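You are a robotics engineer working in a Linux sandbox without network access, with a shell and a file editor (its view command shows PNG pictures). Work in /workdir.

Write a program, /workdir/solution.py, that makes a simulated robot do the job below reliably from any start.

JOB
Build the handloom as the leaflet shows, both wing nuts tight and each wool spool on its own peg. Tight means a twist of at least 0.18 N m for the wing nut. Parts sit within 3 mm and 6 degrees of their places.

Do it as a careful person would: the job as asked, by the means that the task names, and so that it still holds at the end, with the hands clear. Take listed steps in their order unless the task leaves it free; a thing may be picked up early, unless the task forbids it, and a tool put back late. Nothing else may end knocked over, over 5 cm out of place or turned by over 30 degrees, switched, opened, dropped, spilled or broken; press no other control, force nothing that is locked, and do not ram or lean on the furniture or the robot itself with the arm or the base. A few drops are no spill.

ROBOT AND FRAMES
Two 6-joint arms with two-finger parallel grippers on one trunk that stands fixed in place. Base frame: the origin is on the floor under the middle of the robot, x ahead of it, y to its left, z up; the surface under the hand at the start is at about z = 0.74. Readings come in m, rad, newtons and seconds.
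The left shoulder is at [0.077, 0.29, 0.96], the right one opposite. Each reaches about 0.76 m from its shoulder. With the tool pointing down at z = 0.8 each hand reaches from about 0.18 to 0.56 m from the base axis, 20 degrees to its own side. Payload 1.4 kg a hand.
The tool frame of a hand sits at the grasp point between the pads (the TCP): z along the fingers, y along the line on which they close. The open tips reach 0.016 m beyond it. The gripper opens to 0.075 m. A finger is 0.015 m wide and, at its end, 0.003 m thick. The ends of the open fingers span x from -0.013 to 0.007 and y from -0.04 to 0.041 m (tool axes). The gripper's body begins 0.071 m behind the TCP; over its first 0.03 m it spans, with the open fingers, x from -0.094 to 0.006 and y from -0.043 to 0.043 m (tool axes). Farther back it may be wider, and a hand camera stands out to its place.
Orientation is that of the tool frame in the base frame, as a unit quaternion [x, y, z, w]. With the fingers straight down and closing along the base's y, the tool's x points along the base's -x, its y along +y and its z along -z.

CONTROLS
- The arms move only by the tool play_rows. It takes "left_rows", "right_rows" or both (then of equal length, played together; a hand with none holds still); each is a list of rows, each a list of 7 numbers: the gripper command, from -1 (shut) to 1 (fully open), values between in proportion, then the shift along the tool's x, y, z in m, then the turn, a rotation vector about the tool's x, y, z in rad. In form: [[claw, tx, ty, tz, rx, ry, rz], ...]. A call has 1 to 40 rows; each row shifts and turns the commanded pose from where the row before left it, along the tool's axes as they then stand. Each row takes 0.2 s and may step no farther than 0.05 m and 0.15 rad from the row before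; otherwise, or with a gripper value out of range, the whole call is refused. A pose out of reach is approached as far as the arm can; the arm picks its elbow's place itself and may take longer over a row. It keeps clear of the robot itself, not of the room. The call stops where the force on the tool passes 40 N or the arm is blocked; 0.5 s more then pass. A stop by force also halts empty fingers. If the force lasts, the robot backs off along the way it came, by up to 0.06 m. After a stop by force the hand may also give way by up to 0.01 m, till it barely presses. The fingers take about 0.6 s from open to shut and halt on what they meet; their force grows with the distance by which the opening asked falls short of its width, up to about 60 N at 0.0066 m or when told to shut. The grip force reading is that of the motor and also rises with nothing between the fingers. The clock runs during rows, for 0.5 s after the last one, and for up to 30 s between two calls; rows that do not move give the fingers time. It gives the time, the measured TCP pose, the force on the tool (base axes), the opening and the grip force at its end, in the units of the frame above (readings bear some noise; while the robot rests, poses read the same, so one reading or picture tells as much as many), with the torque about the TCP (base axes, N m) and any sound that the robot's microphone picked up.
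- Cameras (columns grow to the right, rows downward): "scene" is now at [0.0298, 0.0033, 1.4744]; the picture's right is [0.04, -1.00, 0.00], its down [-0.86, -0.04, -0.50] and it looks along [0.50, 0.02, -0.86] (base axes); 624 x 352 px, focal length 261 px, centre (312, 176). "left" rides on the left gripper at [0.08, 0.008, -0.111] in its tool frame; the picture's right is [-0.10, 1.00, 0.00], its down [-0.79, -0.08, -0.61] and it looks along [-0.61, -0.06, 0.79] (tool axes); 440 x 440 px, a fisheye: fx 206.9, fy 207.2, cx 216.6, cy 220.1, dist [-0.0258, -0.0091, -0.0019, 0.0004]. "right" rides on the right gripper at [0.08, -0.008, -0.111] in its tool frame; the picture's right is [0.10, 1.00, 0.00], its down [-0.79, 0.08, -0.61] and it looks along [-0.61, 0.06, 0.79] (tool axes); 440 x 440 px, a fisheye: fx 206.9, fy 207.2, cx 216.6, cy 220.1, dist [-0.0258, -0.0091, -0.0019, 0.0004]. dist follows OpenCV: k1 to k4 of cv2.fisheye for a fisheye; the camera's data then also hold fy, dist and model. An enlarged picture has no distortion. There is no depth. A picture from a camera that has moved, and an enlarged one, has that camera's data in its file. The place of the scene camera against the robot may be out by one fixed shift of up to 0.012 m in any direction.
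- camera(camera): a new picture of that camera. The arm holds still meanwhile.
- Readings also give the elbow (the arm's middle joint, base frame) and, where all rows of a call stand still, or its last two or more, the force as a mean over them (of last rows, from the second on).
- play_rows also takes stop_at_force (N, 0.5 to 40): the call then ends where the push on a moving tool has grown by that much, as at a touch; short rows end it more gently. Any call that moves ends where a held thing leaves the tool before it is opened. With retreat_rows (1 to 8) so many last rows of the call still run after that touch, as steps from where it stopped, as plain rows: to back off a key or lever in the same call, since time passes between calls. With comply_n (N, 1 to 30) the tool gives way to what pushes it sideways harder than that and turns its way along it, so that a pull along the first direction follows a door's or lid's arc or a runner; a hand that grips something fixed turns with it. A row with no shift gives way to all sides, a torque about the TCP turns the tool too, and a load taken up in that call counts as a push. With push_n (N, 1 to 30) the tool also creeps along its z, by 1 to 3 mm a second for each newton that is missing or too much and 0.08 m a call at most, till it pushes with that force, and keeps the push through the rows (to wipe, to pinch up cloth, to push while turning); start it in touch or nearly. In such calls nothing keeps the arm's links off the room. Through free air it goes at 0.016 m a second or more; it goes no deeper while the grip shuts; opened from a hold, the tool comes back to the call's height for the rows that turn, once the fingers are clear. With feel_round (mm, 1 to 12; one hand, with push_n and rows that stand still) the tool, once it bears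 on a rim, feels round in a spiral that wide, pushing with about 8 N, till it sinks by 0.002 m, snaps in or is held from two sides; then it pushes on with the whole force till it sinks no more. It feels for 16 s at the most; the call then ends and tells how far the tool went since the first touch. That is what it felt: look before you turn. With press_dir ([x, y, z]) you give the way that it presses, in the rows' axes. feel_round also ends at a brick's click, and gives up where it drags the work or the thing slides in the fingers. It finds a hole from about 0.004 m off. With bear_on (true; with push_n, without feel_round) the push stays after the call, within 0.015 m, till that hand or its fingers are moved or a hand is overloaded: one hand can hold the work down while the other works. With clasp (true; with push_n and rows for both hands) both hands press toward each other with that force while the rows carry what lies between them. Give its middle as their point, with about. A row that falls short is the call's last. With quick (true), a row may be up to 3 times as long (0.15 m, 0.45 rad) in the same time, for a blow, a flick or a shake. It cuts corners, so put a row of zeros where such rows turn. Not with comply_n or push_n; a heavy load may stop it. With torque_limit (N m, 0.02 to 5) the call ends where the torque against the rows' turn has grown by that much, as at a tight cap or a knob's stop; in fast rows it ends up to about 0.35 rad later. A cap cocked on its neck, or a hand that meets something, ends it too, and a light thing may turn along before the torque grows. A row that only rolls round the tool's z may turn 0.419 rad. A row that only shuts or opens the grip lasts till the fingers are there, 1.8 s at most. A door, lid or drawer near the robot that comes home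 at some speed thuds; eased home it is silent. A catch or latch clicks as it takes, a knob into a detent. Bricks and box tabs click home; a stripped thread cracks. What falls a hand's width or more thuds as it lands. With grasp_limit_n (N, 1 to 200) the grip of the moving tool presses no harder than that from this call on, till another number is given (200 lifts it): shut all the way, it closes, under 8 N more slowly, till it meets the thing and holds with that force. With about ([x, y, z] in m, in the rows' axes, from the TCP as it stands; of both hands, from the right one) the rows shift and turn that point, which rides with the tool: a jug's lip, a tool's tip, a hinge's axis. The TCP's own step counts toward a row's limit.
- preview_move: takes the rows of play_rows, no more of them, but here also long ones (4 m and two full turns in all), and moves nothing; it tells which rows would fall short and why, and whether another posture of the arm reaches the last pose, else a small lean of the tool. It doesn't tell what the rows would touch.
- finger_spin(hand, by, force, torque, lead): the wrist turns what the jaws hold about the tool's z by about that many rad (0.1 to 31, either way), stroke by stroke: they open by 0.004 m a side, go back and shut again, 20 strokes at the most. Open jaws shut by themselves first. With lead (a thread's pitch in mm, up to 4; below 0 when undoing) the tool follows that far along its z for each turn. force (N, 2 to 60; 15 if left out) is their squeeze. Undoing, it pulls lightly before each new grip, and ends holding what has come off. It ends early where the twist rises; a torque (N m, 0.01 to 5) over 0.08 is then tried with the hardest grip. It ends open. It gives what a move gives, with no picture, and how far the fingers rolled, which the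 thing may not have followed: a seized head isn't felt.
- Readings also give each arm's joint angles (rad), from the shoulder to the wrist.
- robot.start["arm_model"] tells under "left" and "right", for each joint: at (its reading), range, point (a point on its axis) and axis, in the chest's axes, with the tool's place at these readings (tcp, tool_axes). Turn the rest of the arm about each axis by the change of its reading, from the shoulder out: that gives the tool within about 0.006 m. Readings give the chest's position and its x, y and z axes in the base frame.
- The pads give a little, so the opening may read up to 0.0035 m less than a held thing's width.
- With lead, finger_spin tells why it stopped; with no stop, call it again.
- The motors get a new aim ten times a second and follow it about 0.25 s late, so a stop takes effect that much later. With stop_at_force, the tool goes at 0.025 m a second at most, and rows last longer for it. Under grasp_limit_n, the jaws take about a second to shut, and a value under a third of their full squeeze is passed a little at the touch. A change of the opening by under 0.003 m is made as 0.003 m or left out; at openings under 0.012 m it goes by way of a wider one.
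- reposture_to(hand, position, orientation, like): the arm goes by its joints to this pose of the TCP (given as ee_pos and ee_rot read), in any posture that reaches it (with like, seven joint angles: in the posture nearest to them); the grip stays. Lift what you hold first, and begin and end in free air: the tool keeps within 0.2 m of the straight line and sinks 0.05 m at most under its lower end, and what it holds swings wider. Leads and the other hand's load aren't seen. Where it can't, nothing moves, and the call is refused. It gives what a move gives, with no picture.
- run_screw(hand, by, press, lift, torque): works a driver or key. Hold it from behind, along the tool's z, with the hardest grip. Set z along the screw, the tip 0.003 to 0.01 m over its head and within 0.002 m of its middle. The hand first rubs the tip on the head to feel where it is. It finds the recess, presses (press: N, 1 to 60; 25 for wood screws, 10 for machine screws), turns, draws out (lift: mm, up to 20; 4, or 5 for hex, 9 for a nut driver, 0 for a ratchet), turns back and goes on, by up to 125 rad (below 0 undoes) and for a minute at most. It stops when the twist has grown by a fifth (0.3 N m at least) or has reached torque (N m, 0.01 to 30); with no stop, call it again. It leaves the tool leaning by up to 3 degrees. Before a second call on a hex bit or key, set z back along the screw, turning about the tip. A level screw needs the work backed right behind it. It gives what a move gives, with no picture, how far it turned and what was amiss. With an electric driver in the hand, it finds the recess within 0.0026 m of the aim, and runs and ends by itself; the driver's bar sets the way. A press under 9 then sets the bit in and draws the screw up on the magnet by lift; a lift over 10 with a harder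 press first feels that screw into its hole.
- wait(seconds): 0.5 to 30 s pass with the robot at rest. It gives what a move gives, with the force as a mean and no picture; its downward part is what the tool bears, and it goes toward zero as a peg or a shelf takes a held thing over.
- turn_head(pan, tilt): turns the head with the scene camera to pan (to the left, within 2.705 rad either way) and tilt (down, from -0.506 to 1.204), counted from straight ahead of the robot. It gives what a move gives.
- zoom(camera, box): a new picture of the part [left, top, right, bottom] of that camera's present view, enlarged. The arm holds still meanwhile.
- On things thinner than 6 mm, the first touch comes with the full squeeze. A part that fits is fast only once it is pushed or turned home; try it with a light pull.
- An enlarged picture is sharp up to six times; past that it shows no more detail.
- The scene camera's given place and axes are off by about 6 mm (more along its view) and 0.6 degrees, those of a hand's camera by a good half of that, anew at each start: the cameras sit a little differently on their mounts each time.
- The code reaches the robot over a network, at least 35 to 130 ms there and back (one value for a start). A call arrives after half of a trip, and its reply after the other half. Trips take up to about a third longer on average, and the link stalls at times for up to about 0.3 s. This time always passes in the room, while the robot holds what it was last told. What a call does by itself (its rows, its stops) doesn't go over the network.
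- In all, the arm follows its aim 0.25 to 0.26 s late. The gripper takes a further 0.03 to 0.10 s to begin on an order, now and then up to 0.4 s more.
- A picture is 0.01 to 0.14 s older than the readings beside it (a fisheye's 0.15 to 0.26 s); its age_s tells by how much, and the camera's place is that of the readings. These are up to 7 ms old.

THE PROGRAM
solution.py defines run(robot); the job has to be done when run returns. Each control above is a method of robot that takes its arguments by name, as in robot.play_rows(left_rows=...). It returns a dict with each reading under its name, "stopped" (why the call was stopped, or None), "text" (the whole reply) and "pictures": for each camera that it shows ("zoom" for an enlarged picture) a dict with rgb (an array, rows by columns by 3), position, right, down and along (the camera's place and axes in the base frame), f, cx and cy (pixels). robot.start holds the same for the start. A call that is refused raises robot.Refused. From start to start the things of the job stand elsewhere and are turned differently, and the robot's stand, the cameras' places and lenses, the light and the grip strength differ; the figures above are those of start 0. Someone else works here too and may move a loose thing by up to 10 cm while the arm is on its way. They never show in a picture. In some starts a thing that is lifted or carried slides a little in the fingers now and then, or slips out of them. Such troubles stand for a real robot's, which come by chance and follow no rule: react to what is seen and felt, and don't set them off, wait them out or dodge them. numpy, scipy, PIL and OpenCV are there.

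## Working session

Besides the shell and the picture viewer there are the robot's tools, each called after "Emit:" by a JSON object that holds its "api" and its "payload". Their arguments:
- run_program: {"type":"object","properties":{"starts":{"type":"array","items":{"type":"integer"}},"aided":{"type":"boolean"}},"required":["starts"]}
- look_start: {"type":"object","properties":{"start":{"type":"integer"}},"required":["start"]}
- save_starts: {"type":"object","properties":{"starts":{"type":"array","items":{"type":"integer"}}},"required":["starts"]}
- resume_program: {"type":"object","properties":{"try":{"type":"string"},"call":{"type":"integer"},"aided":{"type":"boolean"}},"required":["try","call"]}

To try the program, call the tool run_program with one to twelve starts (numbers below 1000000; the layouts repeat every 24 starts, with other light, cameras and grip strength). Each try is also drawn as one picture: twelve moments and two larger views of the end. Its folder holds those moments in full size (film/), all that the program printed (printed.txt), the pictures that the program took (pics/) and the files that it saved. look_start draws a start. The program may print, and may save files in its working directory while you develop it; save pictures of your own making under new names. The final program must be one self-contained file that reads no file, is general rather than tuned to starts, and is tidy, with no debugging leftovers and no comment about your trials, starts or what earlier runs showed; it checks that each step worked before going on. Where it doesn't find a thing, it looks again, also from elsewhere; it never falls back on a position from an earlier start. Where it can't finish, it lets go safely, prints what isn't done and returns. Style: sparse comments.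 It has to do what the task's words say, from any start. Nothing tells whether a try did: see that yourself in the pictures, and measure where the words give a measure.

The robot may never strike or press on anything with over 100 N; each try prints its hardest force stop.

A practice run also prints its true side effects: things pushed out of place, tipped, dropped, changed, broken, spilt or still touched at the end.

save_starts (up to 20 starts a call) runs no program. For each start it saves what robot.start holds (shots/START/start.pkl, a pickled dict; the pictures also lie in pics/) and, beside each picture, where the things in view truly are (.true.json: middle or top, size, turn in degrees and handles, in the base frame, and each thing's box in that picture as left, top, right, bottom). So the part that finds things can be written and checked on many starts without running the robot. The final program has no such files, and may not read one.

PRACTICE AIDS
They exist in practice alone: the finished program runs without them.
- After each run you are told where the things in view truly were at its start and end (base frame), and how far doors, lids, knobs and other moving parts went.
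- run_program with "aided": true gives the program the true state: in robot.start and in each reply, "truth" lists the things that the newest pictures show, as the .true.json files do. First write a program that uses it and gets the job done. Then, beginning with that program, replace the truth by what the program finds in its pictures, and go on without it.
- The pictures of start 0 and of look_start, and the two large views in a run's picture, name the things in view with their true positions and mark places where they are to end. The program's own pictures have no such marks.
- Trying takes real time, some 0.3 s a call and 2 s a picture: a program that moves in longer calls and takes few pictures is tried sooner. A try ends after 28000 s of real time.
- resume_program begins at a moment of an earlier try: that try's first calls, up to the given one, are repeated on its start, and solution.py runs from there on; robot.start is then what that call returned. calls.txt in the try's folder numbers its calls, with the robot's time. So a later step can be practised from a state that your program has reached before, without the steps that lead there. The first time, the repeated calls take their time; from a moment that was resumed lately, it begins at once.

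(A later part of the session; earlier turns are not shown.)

```bash
cd /workdir; ls; wc -l src/*; cat mk.sh; cat py
```

```text
L
__pycache__
crop.py
dev.py
dimfit.py
hook.py
kin.py
mk.sh
mont.py
mos
mosaic.py
old
pics
py
runs
shots
solution.py
src
start0
tab.py
v
x
   180 src/a_geom.py
    80 src/b_kit.py
   285 src/c_vision.py
   264 src/d_arm.py
   148 src/e_plan.py
   133 src/f_parts.py
   221 src/g_survey.py
   218 src/h_cell.py
   274 src/i_job.py
   207 src/j_job.py
  2010 total
#!/bin/bash
# mk.sh [experiment.py]: solution.py = src + hooks + experiment
cd /workdir; if [ -n "$1" ]; then cat src/*.py hook.py $1 > solution.py; else cat src/*.py > solution.py; fi; python3 -m py_compile solution.py && wc -l solution.py
#!/bin/bash
cd /workdir; PYTHONPATH=/workdir:$PYTHONPATH OMP_NUM_THREADS=1 OPENBLAS_NUM_THREADS=1 exec python3 "$@"
```

```bash
cd /workdir; cat src/a_geom.py src/b_kit.py
```

```text
import copy
import itertools

import cv2
import numpy as np
from scipy.ndimage import gaussian_filter1d
from scipy.optimize import linear_sum_assignment
from scipy.sparse.csgraph import dijkstra
from scipy.spatial import ConvexHull
from scipy.spatial.transform import Rotation

MM = 1e-3
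DEG = np.pi / 180
EX, EY, EZ = np.eye(3)


# ---------------------------------------------------------------- poses

def skew(v):
    return np.cross(np.eye(3), np.asarray(v, float)[..., None, :])


def rot(v):
    a = np.linalg.norm(v, axis=-1)[..., None, None] + 1e-12
    K = skew(v) / a
    return np.eye(3) + np.sin(a) * K + (1 - np.cos(a)) * K @ K


def rotvec(R):
    return Rotation.from_matrix(R).as_rotvec()


def pose(p=(0, 0, 0), R=None, yaw=0.0):
    R = rot(np.multiply.outer(yaw, EZ)) if R is None else R
    T = np.zeros(np.broadcast_shapes(np.shape(p)[:-1], R.shape[:-2]) + (4, 4))
    T[..., :3, :3], T[..., :3, 3], T[..., 3, 3] = R, p, 1
    return T


def inv(T):
    R = T[..., :3, :3].swapaxes(-1, -2)
    return pose(-(R @ T[..., :3, 3:])[..., 0], R)


def apply(T, P):
    return np.asarray(P) @ T[:3, :3].T + T[:3, 3]


def moved(T, d):
    """T shifted by d[:3] and turned about its own origin by d[3:], in world axes."""
    return pose(T[..., :3, 3] + d[..., :3], rot(d[..., 3:]) @ T[..., :3, :3])


def between(A, B):
    turn = rotvec(B[..., :3, :3] @ A[..., :3, :3].swapaxes(-1, -2))
    return np.concatenate([B[..., :3, 3] - A[..., :3, 3], turn], -1)


def turned(axis, angle, about=(0, 0, 0)):
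    R = rot(np.multiply.outer(angle, axis))
    return pose(about - R @ about, R)


def yaws(n):
    return turned(EZ, np.arange(n) * 2 * np.pi / n)


def raised(T, dz):
    return pose(np.multiply.outer(dz, EZ)) @ T


def yaw_of(T):
    return np.arctan2(T[1, 0], T[0, 0])


def tilt_of(T):
    return np.arccos(np.clip(T[2, 2], -1, 1))


def wrap(a, period=2 * np.pi):
    return (a + period / 2) % period - period / 2


def norm(v):
    return float(np.linalg.norm(v))


# ---------------------------------------------------------------- shapes (sizes in mm)

def box(x0, x1, y0, y1, z0, z1):
    return np.array(list(itertools.product((x0, x1), (y0, y1), (z0, z1))), float)


def squares(*profile):
    return np.vstack([box(-side / 2, side / 2, -side / 2, side / 2, z, z)[::2] for side, z in profile])


def lathe(profile, x=0.0, y=0.0, n=24):
    a = np.arange(n) * 2 * np.pi / n
    return np.vstack([np.c_[x + r * np.cos(a), y + r * np.sin(a), np.full(n, z)] for r, z in profile])


def pierced(x0, x1, y0, y1, z0, z1, hx, hys, side):
    """A slab with square holes in a row along y, as boxes."""
    h = side / 2
    cuts = [y0] + [y + s for y in hys for s in (-h, h)] + [y1]
    return ([box(x0, hx - h, y0, y1, z0, z1), box(hx + h, x1, y0, y1, z0, z1)]
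            + [box(hx - h, hx + h, a, b, z0, z1) for a, b in zip(cuts[::2], cuts[1::2])])


class Shape:
    """A union of convex solids, with points along the edges that a camera can see."""

    def __init__(self, solids, rims=(), step=1.5, hidden=(), skin=None, grow=0.0):
        planes, edges, faces = [], [], []
        for k, pts in enumerate(list(solids) + list(hidden)):
            hull = ConvexHull(pts * MM)
            eq = hull.equations
            planes.append(eq[np.unique(eq.round(5) + 0.0, axis=0, return_index=True)[1]])
            faces += list(hull.points[hull.simplices])
            for i, near in enumerate(hull.neighbors if k < len(solids) else ()):
                for j in near:
                    if j > i and eq[i, :3] @ eq[j, :3] < 0.9999:
                        a, b = hull.points[np.intersect1d(hull.simplices[i], hull.simplices[j])]
                        edges.append((a, b, eq[i, :3], eq[j, :3]))
        for x, y, z, r in rims:
            ring = lathe([(r, z)], x, y) * MM
            edges += [(a, b, EZ, EZ) for a, b in zip(ring, np.roll(ring, 1, 0))]
        self.planes, self.grow = np.vstack(planes), grow * MM
        self.first = np.cumsum([0] + [len(p) for p in planes[:-1]])
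        self.solids = [pts * MM for pts in list(solids) + list(hidden)]
        self.corners = np.vstack(self.solids)
        self.middle = (self.corners.min(0) + self.corners.max(0)) / 2
        self.half = self.corners.max(0) - self.middle
        self.radius = np.linalg.norm(self.corners - self.middle, axis=1).max()
        if skin:
            self.skin = self.cover(faces, skin * MM)
        rows = []
        for a, b, n1, n2 in edges:
            n = max(1, round(norm(b - a) / (step * MM)))
            rows += [np.r_[a + (b - a) * (i + 0.5) / n, (b - a) / n, n1, n2] for i in range(n)]
        P, T, N1, N2 = np.split(np.array(rows).reshape(-1, 12), 4, axis=1)
        cos = (N1 * N2).sum(1)
        rim = cos > 0.9999
        side1, side2, beyond = (self.distance(P + d * 2e-4) < 0 for d in (N1 - N2, N2 - N1, N1 + N2))
        hollow = beyond & (side1 != side2) & (abs(cos) < 0.1)
        N1, N2 = np.where((hollow & side1)[:, None], -N1, N1), np.where((hollow & side2)[:, None], -N2, N2)
        keep = rim | hollow | ~(side1 | side2 | beyond)
        self.P, self.T, self.N1, self.N2 = P[keep], T[keep], N1[keep], N2[keep]
        self.rim, self.hollow, self.sharp = rim[keep], hollow[keep], cos[keep] < 0.6
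        self.rank = np.arange(len(self.P)) * 0.6180339887 % 1

    def cover(self, faces, step):
        """Points about a step apart all over the faces."""
        P = [self.corners]
        for face in faces:
            n = int(2 * np.ptp(face, axis=0).max() / step) + 1
            a, b = np.array(np.triu_indices(n + 1)) / n
            P.append(np.c_[a, b - a, 1 - b] @ face)
        P = np.vstack(P)
        P = P[np.unique(np.rint((P - self.middle) / step), axis=0, return_index=True)[1]]
        return P[self.distance(P) > -0.5 * MM]

    def distance(self, P):
        """A lower bound on the distance of points (in the shape's frame) from it."""
        d = P @ self.planes[:, :3].T + self.planes[:, 3]
        return np.maximum.reduceat(d, self.first, axis=1).min(1)

    def hides(self, eye, P, grow=0.0):
        d = P - eye
        t = np.clip(d @ (self.middle - eye) / (d * d).sum(1), 0, 1)
        near = np.flatnonzero(np.linalg.norm(eye + t[:, None] * d - self.middle, axis=1) < self.radius + grow)
        out = np.zeros(len(P), bool)
        if len(near):
            rate = d[near] @ self.planes[:, :3].T
            t = (grow - self.planes[:, :3] @ eye - self.planes[:, 3]) / np.where(abs(rate) < 1e-12, 1e-12, rate)
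            enter = np.maximum.reduceat(np.where(rate < 0, t, 0), self.first, axis=1)
            leave = np.minimum.reduceat(np.where(rate >= 0, t, 1), self.first, axis=1)
            out[near] = (enter < leave).any(1)
        return out


# ---------------------------------------------------------------- the kit
# Each part's frame has z up and x away from the robot, as it stands in the finished loom.

TABLE, FLOOR = 0.74, 0.746
POSTS, PEGS = (-100, 100), (-99, -33, 33, 99)


def kit_shapes():
    def section(side, z0, z1):
        return squares((side, z0), (side, z1 - 1.5), (side - 2.1, z1))

    def prong(back, face):
        return np.vstack([box(back, face, -8, 8, 7.4, 18.1), box(back, face + 1.6 * np.sign(back - face), -8, 8, 7.4, 20.7)])

    def bar(half):
        return lathe([(4.7, -half), (4.7, half)], n=16)

    a = np.arange(16) * np.pi / 8
    oval = np.c_[9 * np.cos(a), 5.25 * np.sin(a)] @ rot(EZ * 54 * DEG)[:2, :2].T + [13.2, 10.7]
    wing = np.vstack([np.c_[oval[:, 0], np.full(16, y), oval[:, 1]] for y in (-1.8, 1.8)])
    slope = rot(EY * 30 * DEG)
    return {
        "base": Shape(pierced(-75, 75, -135, 135, 0, 25.7, 40, POSTS, 16.8)
                      + [lathe([(3.9, 25.7), (3.9, 54.5), (2.6, 55.8)], -46.1, y) for y in PEGS]),
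        "post": Shape([squares((13.8, 0), (15.8, 1.5), (15.8, 19.6)), section(25.7, 19.6, 33.7), section(21, 33.7, 104),
                       section(15.7, 104, 168), lathe([(3.9, 168), (3.9, 196.8), (3, 198)])], step=1, skin=4),
        "lower beam": Shape(pierced(-17, 17, -125, 125, 0, 21.7, 0, POSTS, 22.6), skin=6),
        "top beam": Shape([box(-17, 17, -125, 125, 0, 15.8)], [(0, y, 15.8, 5.1) for y in POSTS], skin=6),
        "bracket": Shape(pierced(-15.9, 15.9, -15.9, 15.9, 0, 15.6, 0, (0,), 16.8)
                         + [box(-50, -15.9, -8, 8, 0, 7.4), prong(-22.2, -27.3), prong(-50, -43.3)], step=1, skin=4),
        "rod": Shape([lathe([(6, -125), (7, -124), (7, 124), (6, 125)])[:, [1, 2, 0]]], skin=5),
        "spool": Shape([lathe([(14.3, 1.9), (18.6, 8), (18.6, 42), (14.3, 48.1)], n=32), lathe([(14, 0), (14, 50)], n=32)],
                       [(0, 0, 48.9, 4.6)], step=1, skin=5),
        "nut": Shape([lathe([(8.6, 0), (8.6, 10.7)]), wing, wing * [-1, 1, 1]], [(0, 0, 10.7, 4.3)], step=1, skin=3),
        "racks": Shape([box(25.2, 144.9, -222, -178.1, 6, 26.4)] + [box(28, 139.6, y - 4.8, y + 4.8, 6, 13.5) for y in (-75, 75)]
                       + [box(x - 4.7, x + 4.7, -333, -307, 6, 15.3) for x in (-75.5, 75.5)], step=2),
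        "tray": Shape([bar(335)[:, [0, 2, 1]] + [x, 0, 9.1] for x in (-170.8, 170.8)]
                      + [bar(140)[:, [2, 0, 1]] + [0, y, 9.1] for y in (-366, 366)], step=5,
                      hidden=[lathe([(4.7, 0), (4.7, 13.8)], x * (140 + 31 * np.cos(t)), y * (335 + 31 * np.sin(t)), 8)
                              for x in (-1, 1) for y in (-1, 1) for t in np.arange(1, 5) * np.pi / 10]),
        "floor": Shape([], hidden=[box(-172, 172, -367, 367, 0, 6)]),
        "leaflet": Shape([box(0, 2, -211, 211, 3, 303) @ slope.T, box(-0.6, 0, -163, -38.5, 14, 82.5) @ slope.T], step=3,
                         hidden=[np.vstack([box(20, 195, -205, 205, 0, 1), box(150, 151, -205, 205, 240, 241)])]),
    }


SHAPES = kit_shapes()


# ---------------------------------------------------------------- the robot's shape

def finger(side):
    def section(z, x, inner, outer, taper=0.0):
        return np.array([[6.2 - (z - 14) / 55, inner, z], [6.2 - (z - 14) / 55, outer, z],
                         [x, inner * 0.65, z], [x, outer - taper, z]]) * [1, side, 1]

    cuts = [section(14, -5.3, 0, 2.8, 1.1), section(-12.5, -29, 1.4, 7.2, 0.9), section(-28, -43, 2.7, 13.3, 0.7),
            section(-48, -66, 4, 25), section(-56, -94, 4, 29), section(-74, -94, 4, 29)]
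    pieces = [np.vstack(pair) for pair in zip(cuts, cuts[1:])]
    return (Shape(pieces[:2], step=0.7, skin=2.5, grow=0.8), Shape([], hidden=pieces[2:], skin=7, grow=2))


def hand(side):
    """The gripper's body, and its camera, which sits towards `side` of the tool's y."""
    body = [box(-94, 6, -45, 45, -91, -66), lathe([(30, -91), (30, -200)], -44, 0, 12), box(-95, -70, -17, 17, -121, -91)]
    cube = box(-11, 11, -11, 11, -24, -2) @ rot(EY * -38 * DEG).T + [80, 8 * side, -111]
    stalk = np.vstack([box(-20, -19, -4, 4, -130, -120), box(80, 81, 8 * side - 4, 8 * side + 4, -127, -118)])
    return Shape([], hidden=body, skin=8, grow=2), Shape([], hidden=[cube, stalk], skin=5, grow=2)


# Upper arm, forearm and wrist, from the shoulder, with the upper arm upright and the rest level.
LINKS = [Shape([], hidden=solids, skin=18, grow=10) for solids in (
    [box(-15, 55, -38, 38, 140, 300)],
    [box(-15, 70, -38, 38, 230, 355), box(60, 290, -32, 32, 294, 356)],
    [box(240, 345, -38, 38, 290, 358), box(295, 373, -33, 33, 355, 422)])]
FINGERS = {side: finger(side) for side in (1, -1)}
STAND = Shape([], hidden=[box(-300, 160, -425, 425, 700, 893)] + [lathe([(68, 880), (68, 1010)], 60, y, 12) for y in (-300, 300)])
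TABLETOP = Shape([], hidden=[box(150, 1000, -800, 800, 700, TABLE / MM)])
```

```bash
cd /workdir; cat src/c_vision.py
```

```text
# ---------------------------------------------------------------- pictures and model fitting

class Node:
    """A frame in the world model; it may carry a shape and ride on another node."""

    def __init__(self, name, T, shape=None, parent=None):
        self.name, self.shape, self.parent = name, shape, parent
        self.T, self.points, self.match = T, 0.0, 0.0

    @property
    def T(self):
        return self.local if self.parent is None else self.parent.T @ self.local

    @T.setter
    def T(self, T):
        self.local = T if self.parent is None else inv(self.parent.T) @ T

    def ride(self, parent):
        T = self.T
        self.parent = parent
        self.T = T

    def chain(self):
        return [self] + (self.parent.chain() if self.parent else [])

    @property
    def p(self):
        return self.T[:3, 3]


def camera_pose(pic):
    axes = np.c_[pic["right"], pic["down"], pic["along"]]
    return pose(pic["position"], Rotation.from_matrix(axes).as_matrix())


class View:
    """A picture, taken from the node `eye`."""

    def __init__(self, pic, eye):
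        self.eye = eye
        self.rgb = np.asarray(pic["rgb"], np.float32)
        self.f = np.array([pic["f"], pic.get("fy", pic["f"])])
        self.c = np.array([pic["cx"], pic["cy"]]) - 0.5
        self.dist = pic.get("dist")
        self.size = np.array(self.rgb.shape[1::-1])
        self.maps = {}

    def project(self, P):
        C = apply(inv(self.eye.T), P)
        if self.dist is None:
            return C[..., :2] / np.maximum(C[..., 2:], 1e-3) * self.f + self.c
        r = np.linalg.norm(C[..., :2], axis=-1, keepdims=True) + 1e-12
        a = np.arctan2(r, C[..., 2:])
        a2 = np.minimum(a, 1.3) ** 2
        return C[..., :2] / r * a * np.polyval(np.r_[self.dist[::-1], 1], a2) * self.f + self.c

    def slope(self, P):
        """Pixels and their derivative by the points' places."""
        uv = self.project(P)
        return uv, np.stack([self.project(P + e * 1e-5) - uv for e in np.eye(3)], -1) * 1e5

    def ray(self, uv):
        xy = (np.asarray(uv, float) - self.c) / self.f
        if self.dist is not None:
            r = np.linalg.norm(xy, axis=-1, keepdims=True) + 1e-12
            a = r
            for _ in range(6):
                a = r / np.polyval(np.r_[self.dist[::-1], 1], a * a)
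            xy = xy / r * np.tan(a)
        return np.concatenate([xy, np.ones_like(xy[..., :1])], -1) @ self.eye.T[:3, :3].T

    def on_level(self, uv, z):
        d = self.ray(uv)
        return self.eye.p + d * (z - self.eye.p[2]) / d[..., 2:]

    def inside(self, uv, margin=4):
        ok = ((uv > margin) & (uv < self.size - 1 - margin)).all(-1)
        if self.dist is not None:
            ok &= np.linalg.norm(uv - self.size / 2, axis=-1) < self.size[0] / 2 - 6 - margin
        return ok

    def sample(self, uv, image=None):
        uv = np.asarray(uv, np.float32)
        flat = uv.reshape(-1, 2)
        grid = np.resize(flat, ((len(flat) + 999) // 1000, 1000, 2))
        out = cv2.remap(self.rgb if image is None else image, grid, None, cv2.INTER_LINEAR,
                        borderMode=cv2.BORDER_REPLICATE)
        return out.reshape(grid.shape[0] * 1000, -1)[:len(flat)].reshape(uv.shape[:-1] + (-1,))

    def edge_map(self, slack):
        """Edge strength for eight directions, spread over `slack` pixels."""
        if slack not in self.maps:
            img = cv2.GaussianBlur(self.rgb, (0, 0), 0.9)
            level = img.mean(2) + 40
            gx, gy = (cv2.Sobel(img, cv2.CV_32F, a, 1 - a) / 8 for a in (1, 0))
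            disc = cv2.getStructuringElement(cv2.MORPH_ELLIPSE, (2 * slack + 1,) * 2)
            layers = []
            for a in np.arange(8) * np.pi / 8:
                c, s = np.float32(np.cos(a)), np.float32(np.sin(a))
                g = np.linalg.norm(gx * c + gy * s, axis=2) - 1.5 * np.linalg.norm(gy * c - gx * s, axis=2)
                g = np.tanh(np.maximum(g / level - 0.015, 0) / 0.08)
                layers.append(cv2.GaussianBlur(cv2.dilate(g, disc), (0, 0), 0.5 * slack + 0.5))
            self.maps[slack] = np.array(layers)
        return self.maps[slack]


def overhead(views, low, high):
    """The views redrawn as one that looks straight down from their place, at 1 mm a pixel between two corners."""
    eye = views[0].eye
    rows, columns = np.rint((np.array(high) - low) / MM).astype(int)
    cy, cx = (high - eye.p[:2]) / MM
    down = Node("overhead", pose(eye.p, -np.eye(3)[[1, 0, 2]]), parent=eye)
    top = View({"rgb": np.zeros((rows, columns, 3)), "f": (eye.p[2] - FLOOR) / MM, "cx": cx, "cy": cy}, down)
    P = top.on_level(np.stack(np.meshgrid(np.arange(columns), np.arange(rows)), -1), FLOOR)
    top.rgb = views[0].sample(views[0].project(P))
    for view in views[1:]:
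        uv = view.project(P)
        inside = view.inside(uv, 1)
        top.rgb[inside] = view.sample(uv[inside])
    return top


def silhouette(view, nodes):
    mask = np.zeros(view.rgb.shape[:2], np.uint8)
    for node in nodes:
        for solid in node.shape.solids:
            uv = view.project(apply(node.T, solid)).clip(-5000, 5000)
            cv2.fillConvexPoly(mask, cv2.convexHull(np.rint(uv).astype(np.int32)), 1)
    return mask


def outline(view, nodes, blockers=(), spacing=4.0):
    """The visible edge points of nodes: per node, local points, tangents and weights."""
    out = []
    eye = view.eye.p
    backs = {node: inv(node.T) for node in (*nodes, *blockers)}
    blockers = [n for n in blockers if n.shape.distance(apply(backs[n], [eye])) > n.shape.grow + 3 * MM]
    for node in nodes:
        s, T = node.shape, node.T
        sight = apply(backs[node], eye) - s.P
        sight /= np.linalg.norm(sight, axis=1, keepdims=True)
        f1, f2 = (sight * s.N1).sum(1), (sight * s.N2).sum(1)
        contour = (f1 * f2 < 0) & ~s.hollow
        i = np.flatnonzero(contour | ((s.sharp | s.rim) & (np.minimum(f1, f2) > 0.05)))
        uv = view.project(apply(T, s.P[i]))
        length = np.linalg.norm(view.project(apply(T, s.P[i] + s.T[i])) - uv, axis=1)
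        i = i[view.inside(uv) & (s.rank[i] < length / spacing)]
        P = apply(T, s.P[i] + np.where(s.rim[i, None], 1e-3, 3e-4) * (s.N1[i] + s.N2[i] + sight[i]))
        for other in {node, *blockers}:
            if len(i):
                back = backs[other]
                seen = ~other.shape.hides(apply(back, eye), apply(back, P), other.shape.grow * (other is not node))
                i, P = i[seen], P[seen]
        if len(i):
            out.append((node, s.P[i], s.T[i], np.where(contour[i] | s.rim[i], 1.0, 0.5)))
    return out


def image_edges(view, P, T):
    uv, J = view.slope(P)
    t = np.einsum("nij,nj->ni", J, T)
    t /= np.linalg.norm(t, axis=1, keepdims=True) + 1e-12
    return uv, J, t, t[:, ::-1] * [-1, 1]


def nearest_edge(view, uv, t, n, reach):
    """Offset along n, in pixels, of the best edge within reach, and how clear it is."""
    s = np.arange(-int(reach) - 3, int(reach) + 4)
    at = uv[:, None, None] + s[:, None, None] * n[:, None, None] + np.array([-1.5, 0, 1.5])[:, None] * t[:, None, None]
    line = view.sample(at).mean(2)
    g = np.linalg.norm(line[:, 2:] - line[:, :-2], axis=2) / 2
    lo, mid, hi = g[:, :-2], g[:, 1:-1], g[:, 2:]
    clear = np.tanh(np.maximum(mid / (line[:, 2:-2].mean(2) + 40) - 0.015, 0) / 0.1)
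    at = s[2:-2] + 0.5 * (hi - lo) / np.maximum(2 * mid - lo - hi, 1e-6)
    merit = ((mid >= lo) & (mid > hi)) * clear * np.exp(-0.5 * np.minimum(abs(at) / (0.7 * reach), 9) ** 2)
    pick = np.arange(len(uv)), merit.argmax(1)
    found = merit[pick] > 0.03
    return np.where(found, at[pick], 0), found * clear[pick]


def spread(xy, z, tilt, yaw):
    """Standard deviations of a pose: mm and degrees."""
    return np.array([xy * MM, xy * MM, z * MM, tilt * DEG, tilt * DEG, yaw * DEG])


def fit(views, nodes, free, blockers=(), reaches=(5, 3, 2, 1.5), trust=None):
    """Move the `free` nodes (node: deviations, or a 6 x k basis) till the nodes' edges lie on the pictures'.

    Each node seen gets the number of its visible edge points and the share that match; gives the free ones' covariances.
    """
    order = sorted(free, key=lambda n: len(n.chain()))
    basis = [np.diag(free[n]) if np.ndim(free[n]) == 1 else free[n] for n in order]
    ends = np.cumsum([0] + [b.shape[1] for b in basis])
    x = np.zeros(ends[-1])
    H = np.eye(len(x))
    for node in nodes:
        node.points = node.match = 0.0
    for turn, reach in enumerate(reaches):
        if turn in (0, 2):
            seen = [(v, *o) for v in views for o in outline(v, nodes, blockers)]
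        if not seen:
            break
        rows, gaps, weights, owners = [], [], [], []
        for view, node, P, T, w in seen:
            P = apply(node.T, P)
            uv, J, t, n = image_edges(view, P, T @ node.T[:3, :3].T)
            gap, clear = nearest_edge(view, uv, t, n, reach)
            g = np.einsum("ni,nij->nj", n, J)
            A = np.zeros((len(P), len(x)))
            for k, other in enumerate(order):
                sign = (other in node.chain()) - (other in view.eye.chain())
                if sign:
                    A[:, ends[k]:ends[k + 1]] = sign * np.c_[g, np.cross(P - other.p, g)] @ basis[k]
            floor = (trust or {}).get(node, 0.15 * MM) * np.linalg.norm(g, axis=1)
            rows.append(A)
            gaps.append(gap)
            weights.append(w * clear / (0.4 ** 2 + floor ** 2) / 3)
            owners.append((node, w, clear, np.maximum(1.2, 2.5 * floor)))
        A, gap, w = np.vstack(rows), np.concatenate(gaps), np.concatenate(weights)
        dx = np.zeros_like(x)
        for scale in (reach, reach, 0.6 * reach, 0.4 * reach, 0.4 * reach):
            ww = w / (1 + ((gap - A @ dx) / scale) ** 2) ** 2
            H = A.T @ (A * ww[:, None]) + np.eye(len(x))
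            dx = np.linalg.solve(H, A.T @ (ww * gap) - x)
        x += dx
        for k, node in enumerate(order):
            node.T = moved(node.T, basis[k] @ dx[ends[k]:ends[k + 1]])
        sums = {}
        left = np.split(abs(gap - A @ dx), np.cumsum([len(g) for g in gaps])[:-1])
        for (node, w, clear, near), r in zip(owners, left):
            sums[node] = sums.get(node, 0) + np.array([w.sum(), w[(r < near) & (clear > 0.15)].sum()])
        for node, (points, good) in sums.items():
            node.points, node.match = points, good / points
    cov = np.linalg.inv(H)
    return {node: b @ cov[i:j, i:j] @ b.T for node, b, i, j in zip(order, basis, ends, ends[1:])}


def agreement(nodes):
    return sum(n.points * n.match for n in nodes) / (sum(n.points for n in nodes) + 10)


def freedom(frame, node, sizes):
    """A basis for the node's motion along and about the axes of a frame, in mm and degrees."""
    R, arm = frame[:3, :3], node.p - frame[:3, 3]
    return np.block([[R * MM, -skew(arm) @ R * DEG], [0 * R, R * DEG]]) * sizes


def sweep(view, nodes, mover, steps, blockers=(), slack=2, about=None, most=350):
    """Try the steps (n x 6) on `mover`, about a point; score how well the nodes' edges meet the picture's."""
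    seen = outline(view, nodes, blockers)
    if not seen:
        return np.zeros(len(steps))
    P = np.vstack([apply(node.T, P) for node, P, _, _ in seen])
    T = np.vstack([T @ node.T[:3, :3].T for node, _, T, _ in seen])
    w = np.concatenate([o[3] for o in seen])
    pick = np.unique(np.linspace(0, len(P) - 1, most).astype(int))
    P, T, w = P[pick], T[pick], w[pick]
    uv, J, _, n = image_edges(view, P, T)
    arm = P - (mover.p if about is None else about)
    J = np.concatenate([J, np.cross(arm[:, None], J)], 2) * (-1 if mover in view.eye.chain() else 1)
    at = np.rint(uv + (steps @ J.reshape(-1, 6).T).reshape(len(steps), -1, 2)).astype(int).clip(0, view.size - 1)
    layer = np.rint(np.arctan2(n[:, 1], n[:, 0]) * 8 / np.pi).astype(int) % 8
    return view.edge_map(slack)[layer, at[..., 1], at[..., 0]] @ w / w.sum()


def grid(*axes):
    return np.stack(np.meshgrid(*axes, indexing="ij"), -1).reshape(-1, len(axes))


def span(half, step):
    n = int(round(half / step))
    return np.arange(-n, n + 1) * step


def hunt(views, node, poses, frame, tries, blockers, toll=0.004):
    """Try a node at some poses, each with small steps along and about a frame's axes (mm, degrees); keep the best."""
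    found = []
    for node.T in poses:
        steps = tries @ freedom(frame, node, 1).T
        score = np.mean([sweep(v, [node], node, steps, blockers, 3 if v.dist is None else 1) for v in views], 0)
        score -= toll * np.linalg.norm(tries, axis=1)
        found.append((score.max(), moved(node.T, steps[score.argmax()])))
    node.T = max(found, key=lambda f: f[0])[1]
```

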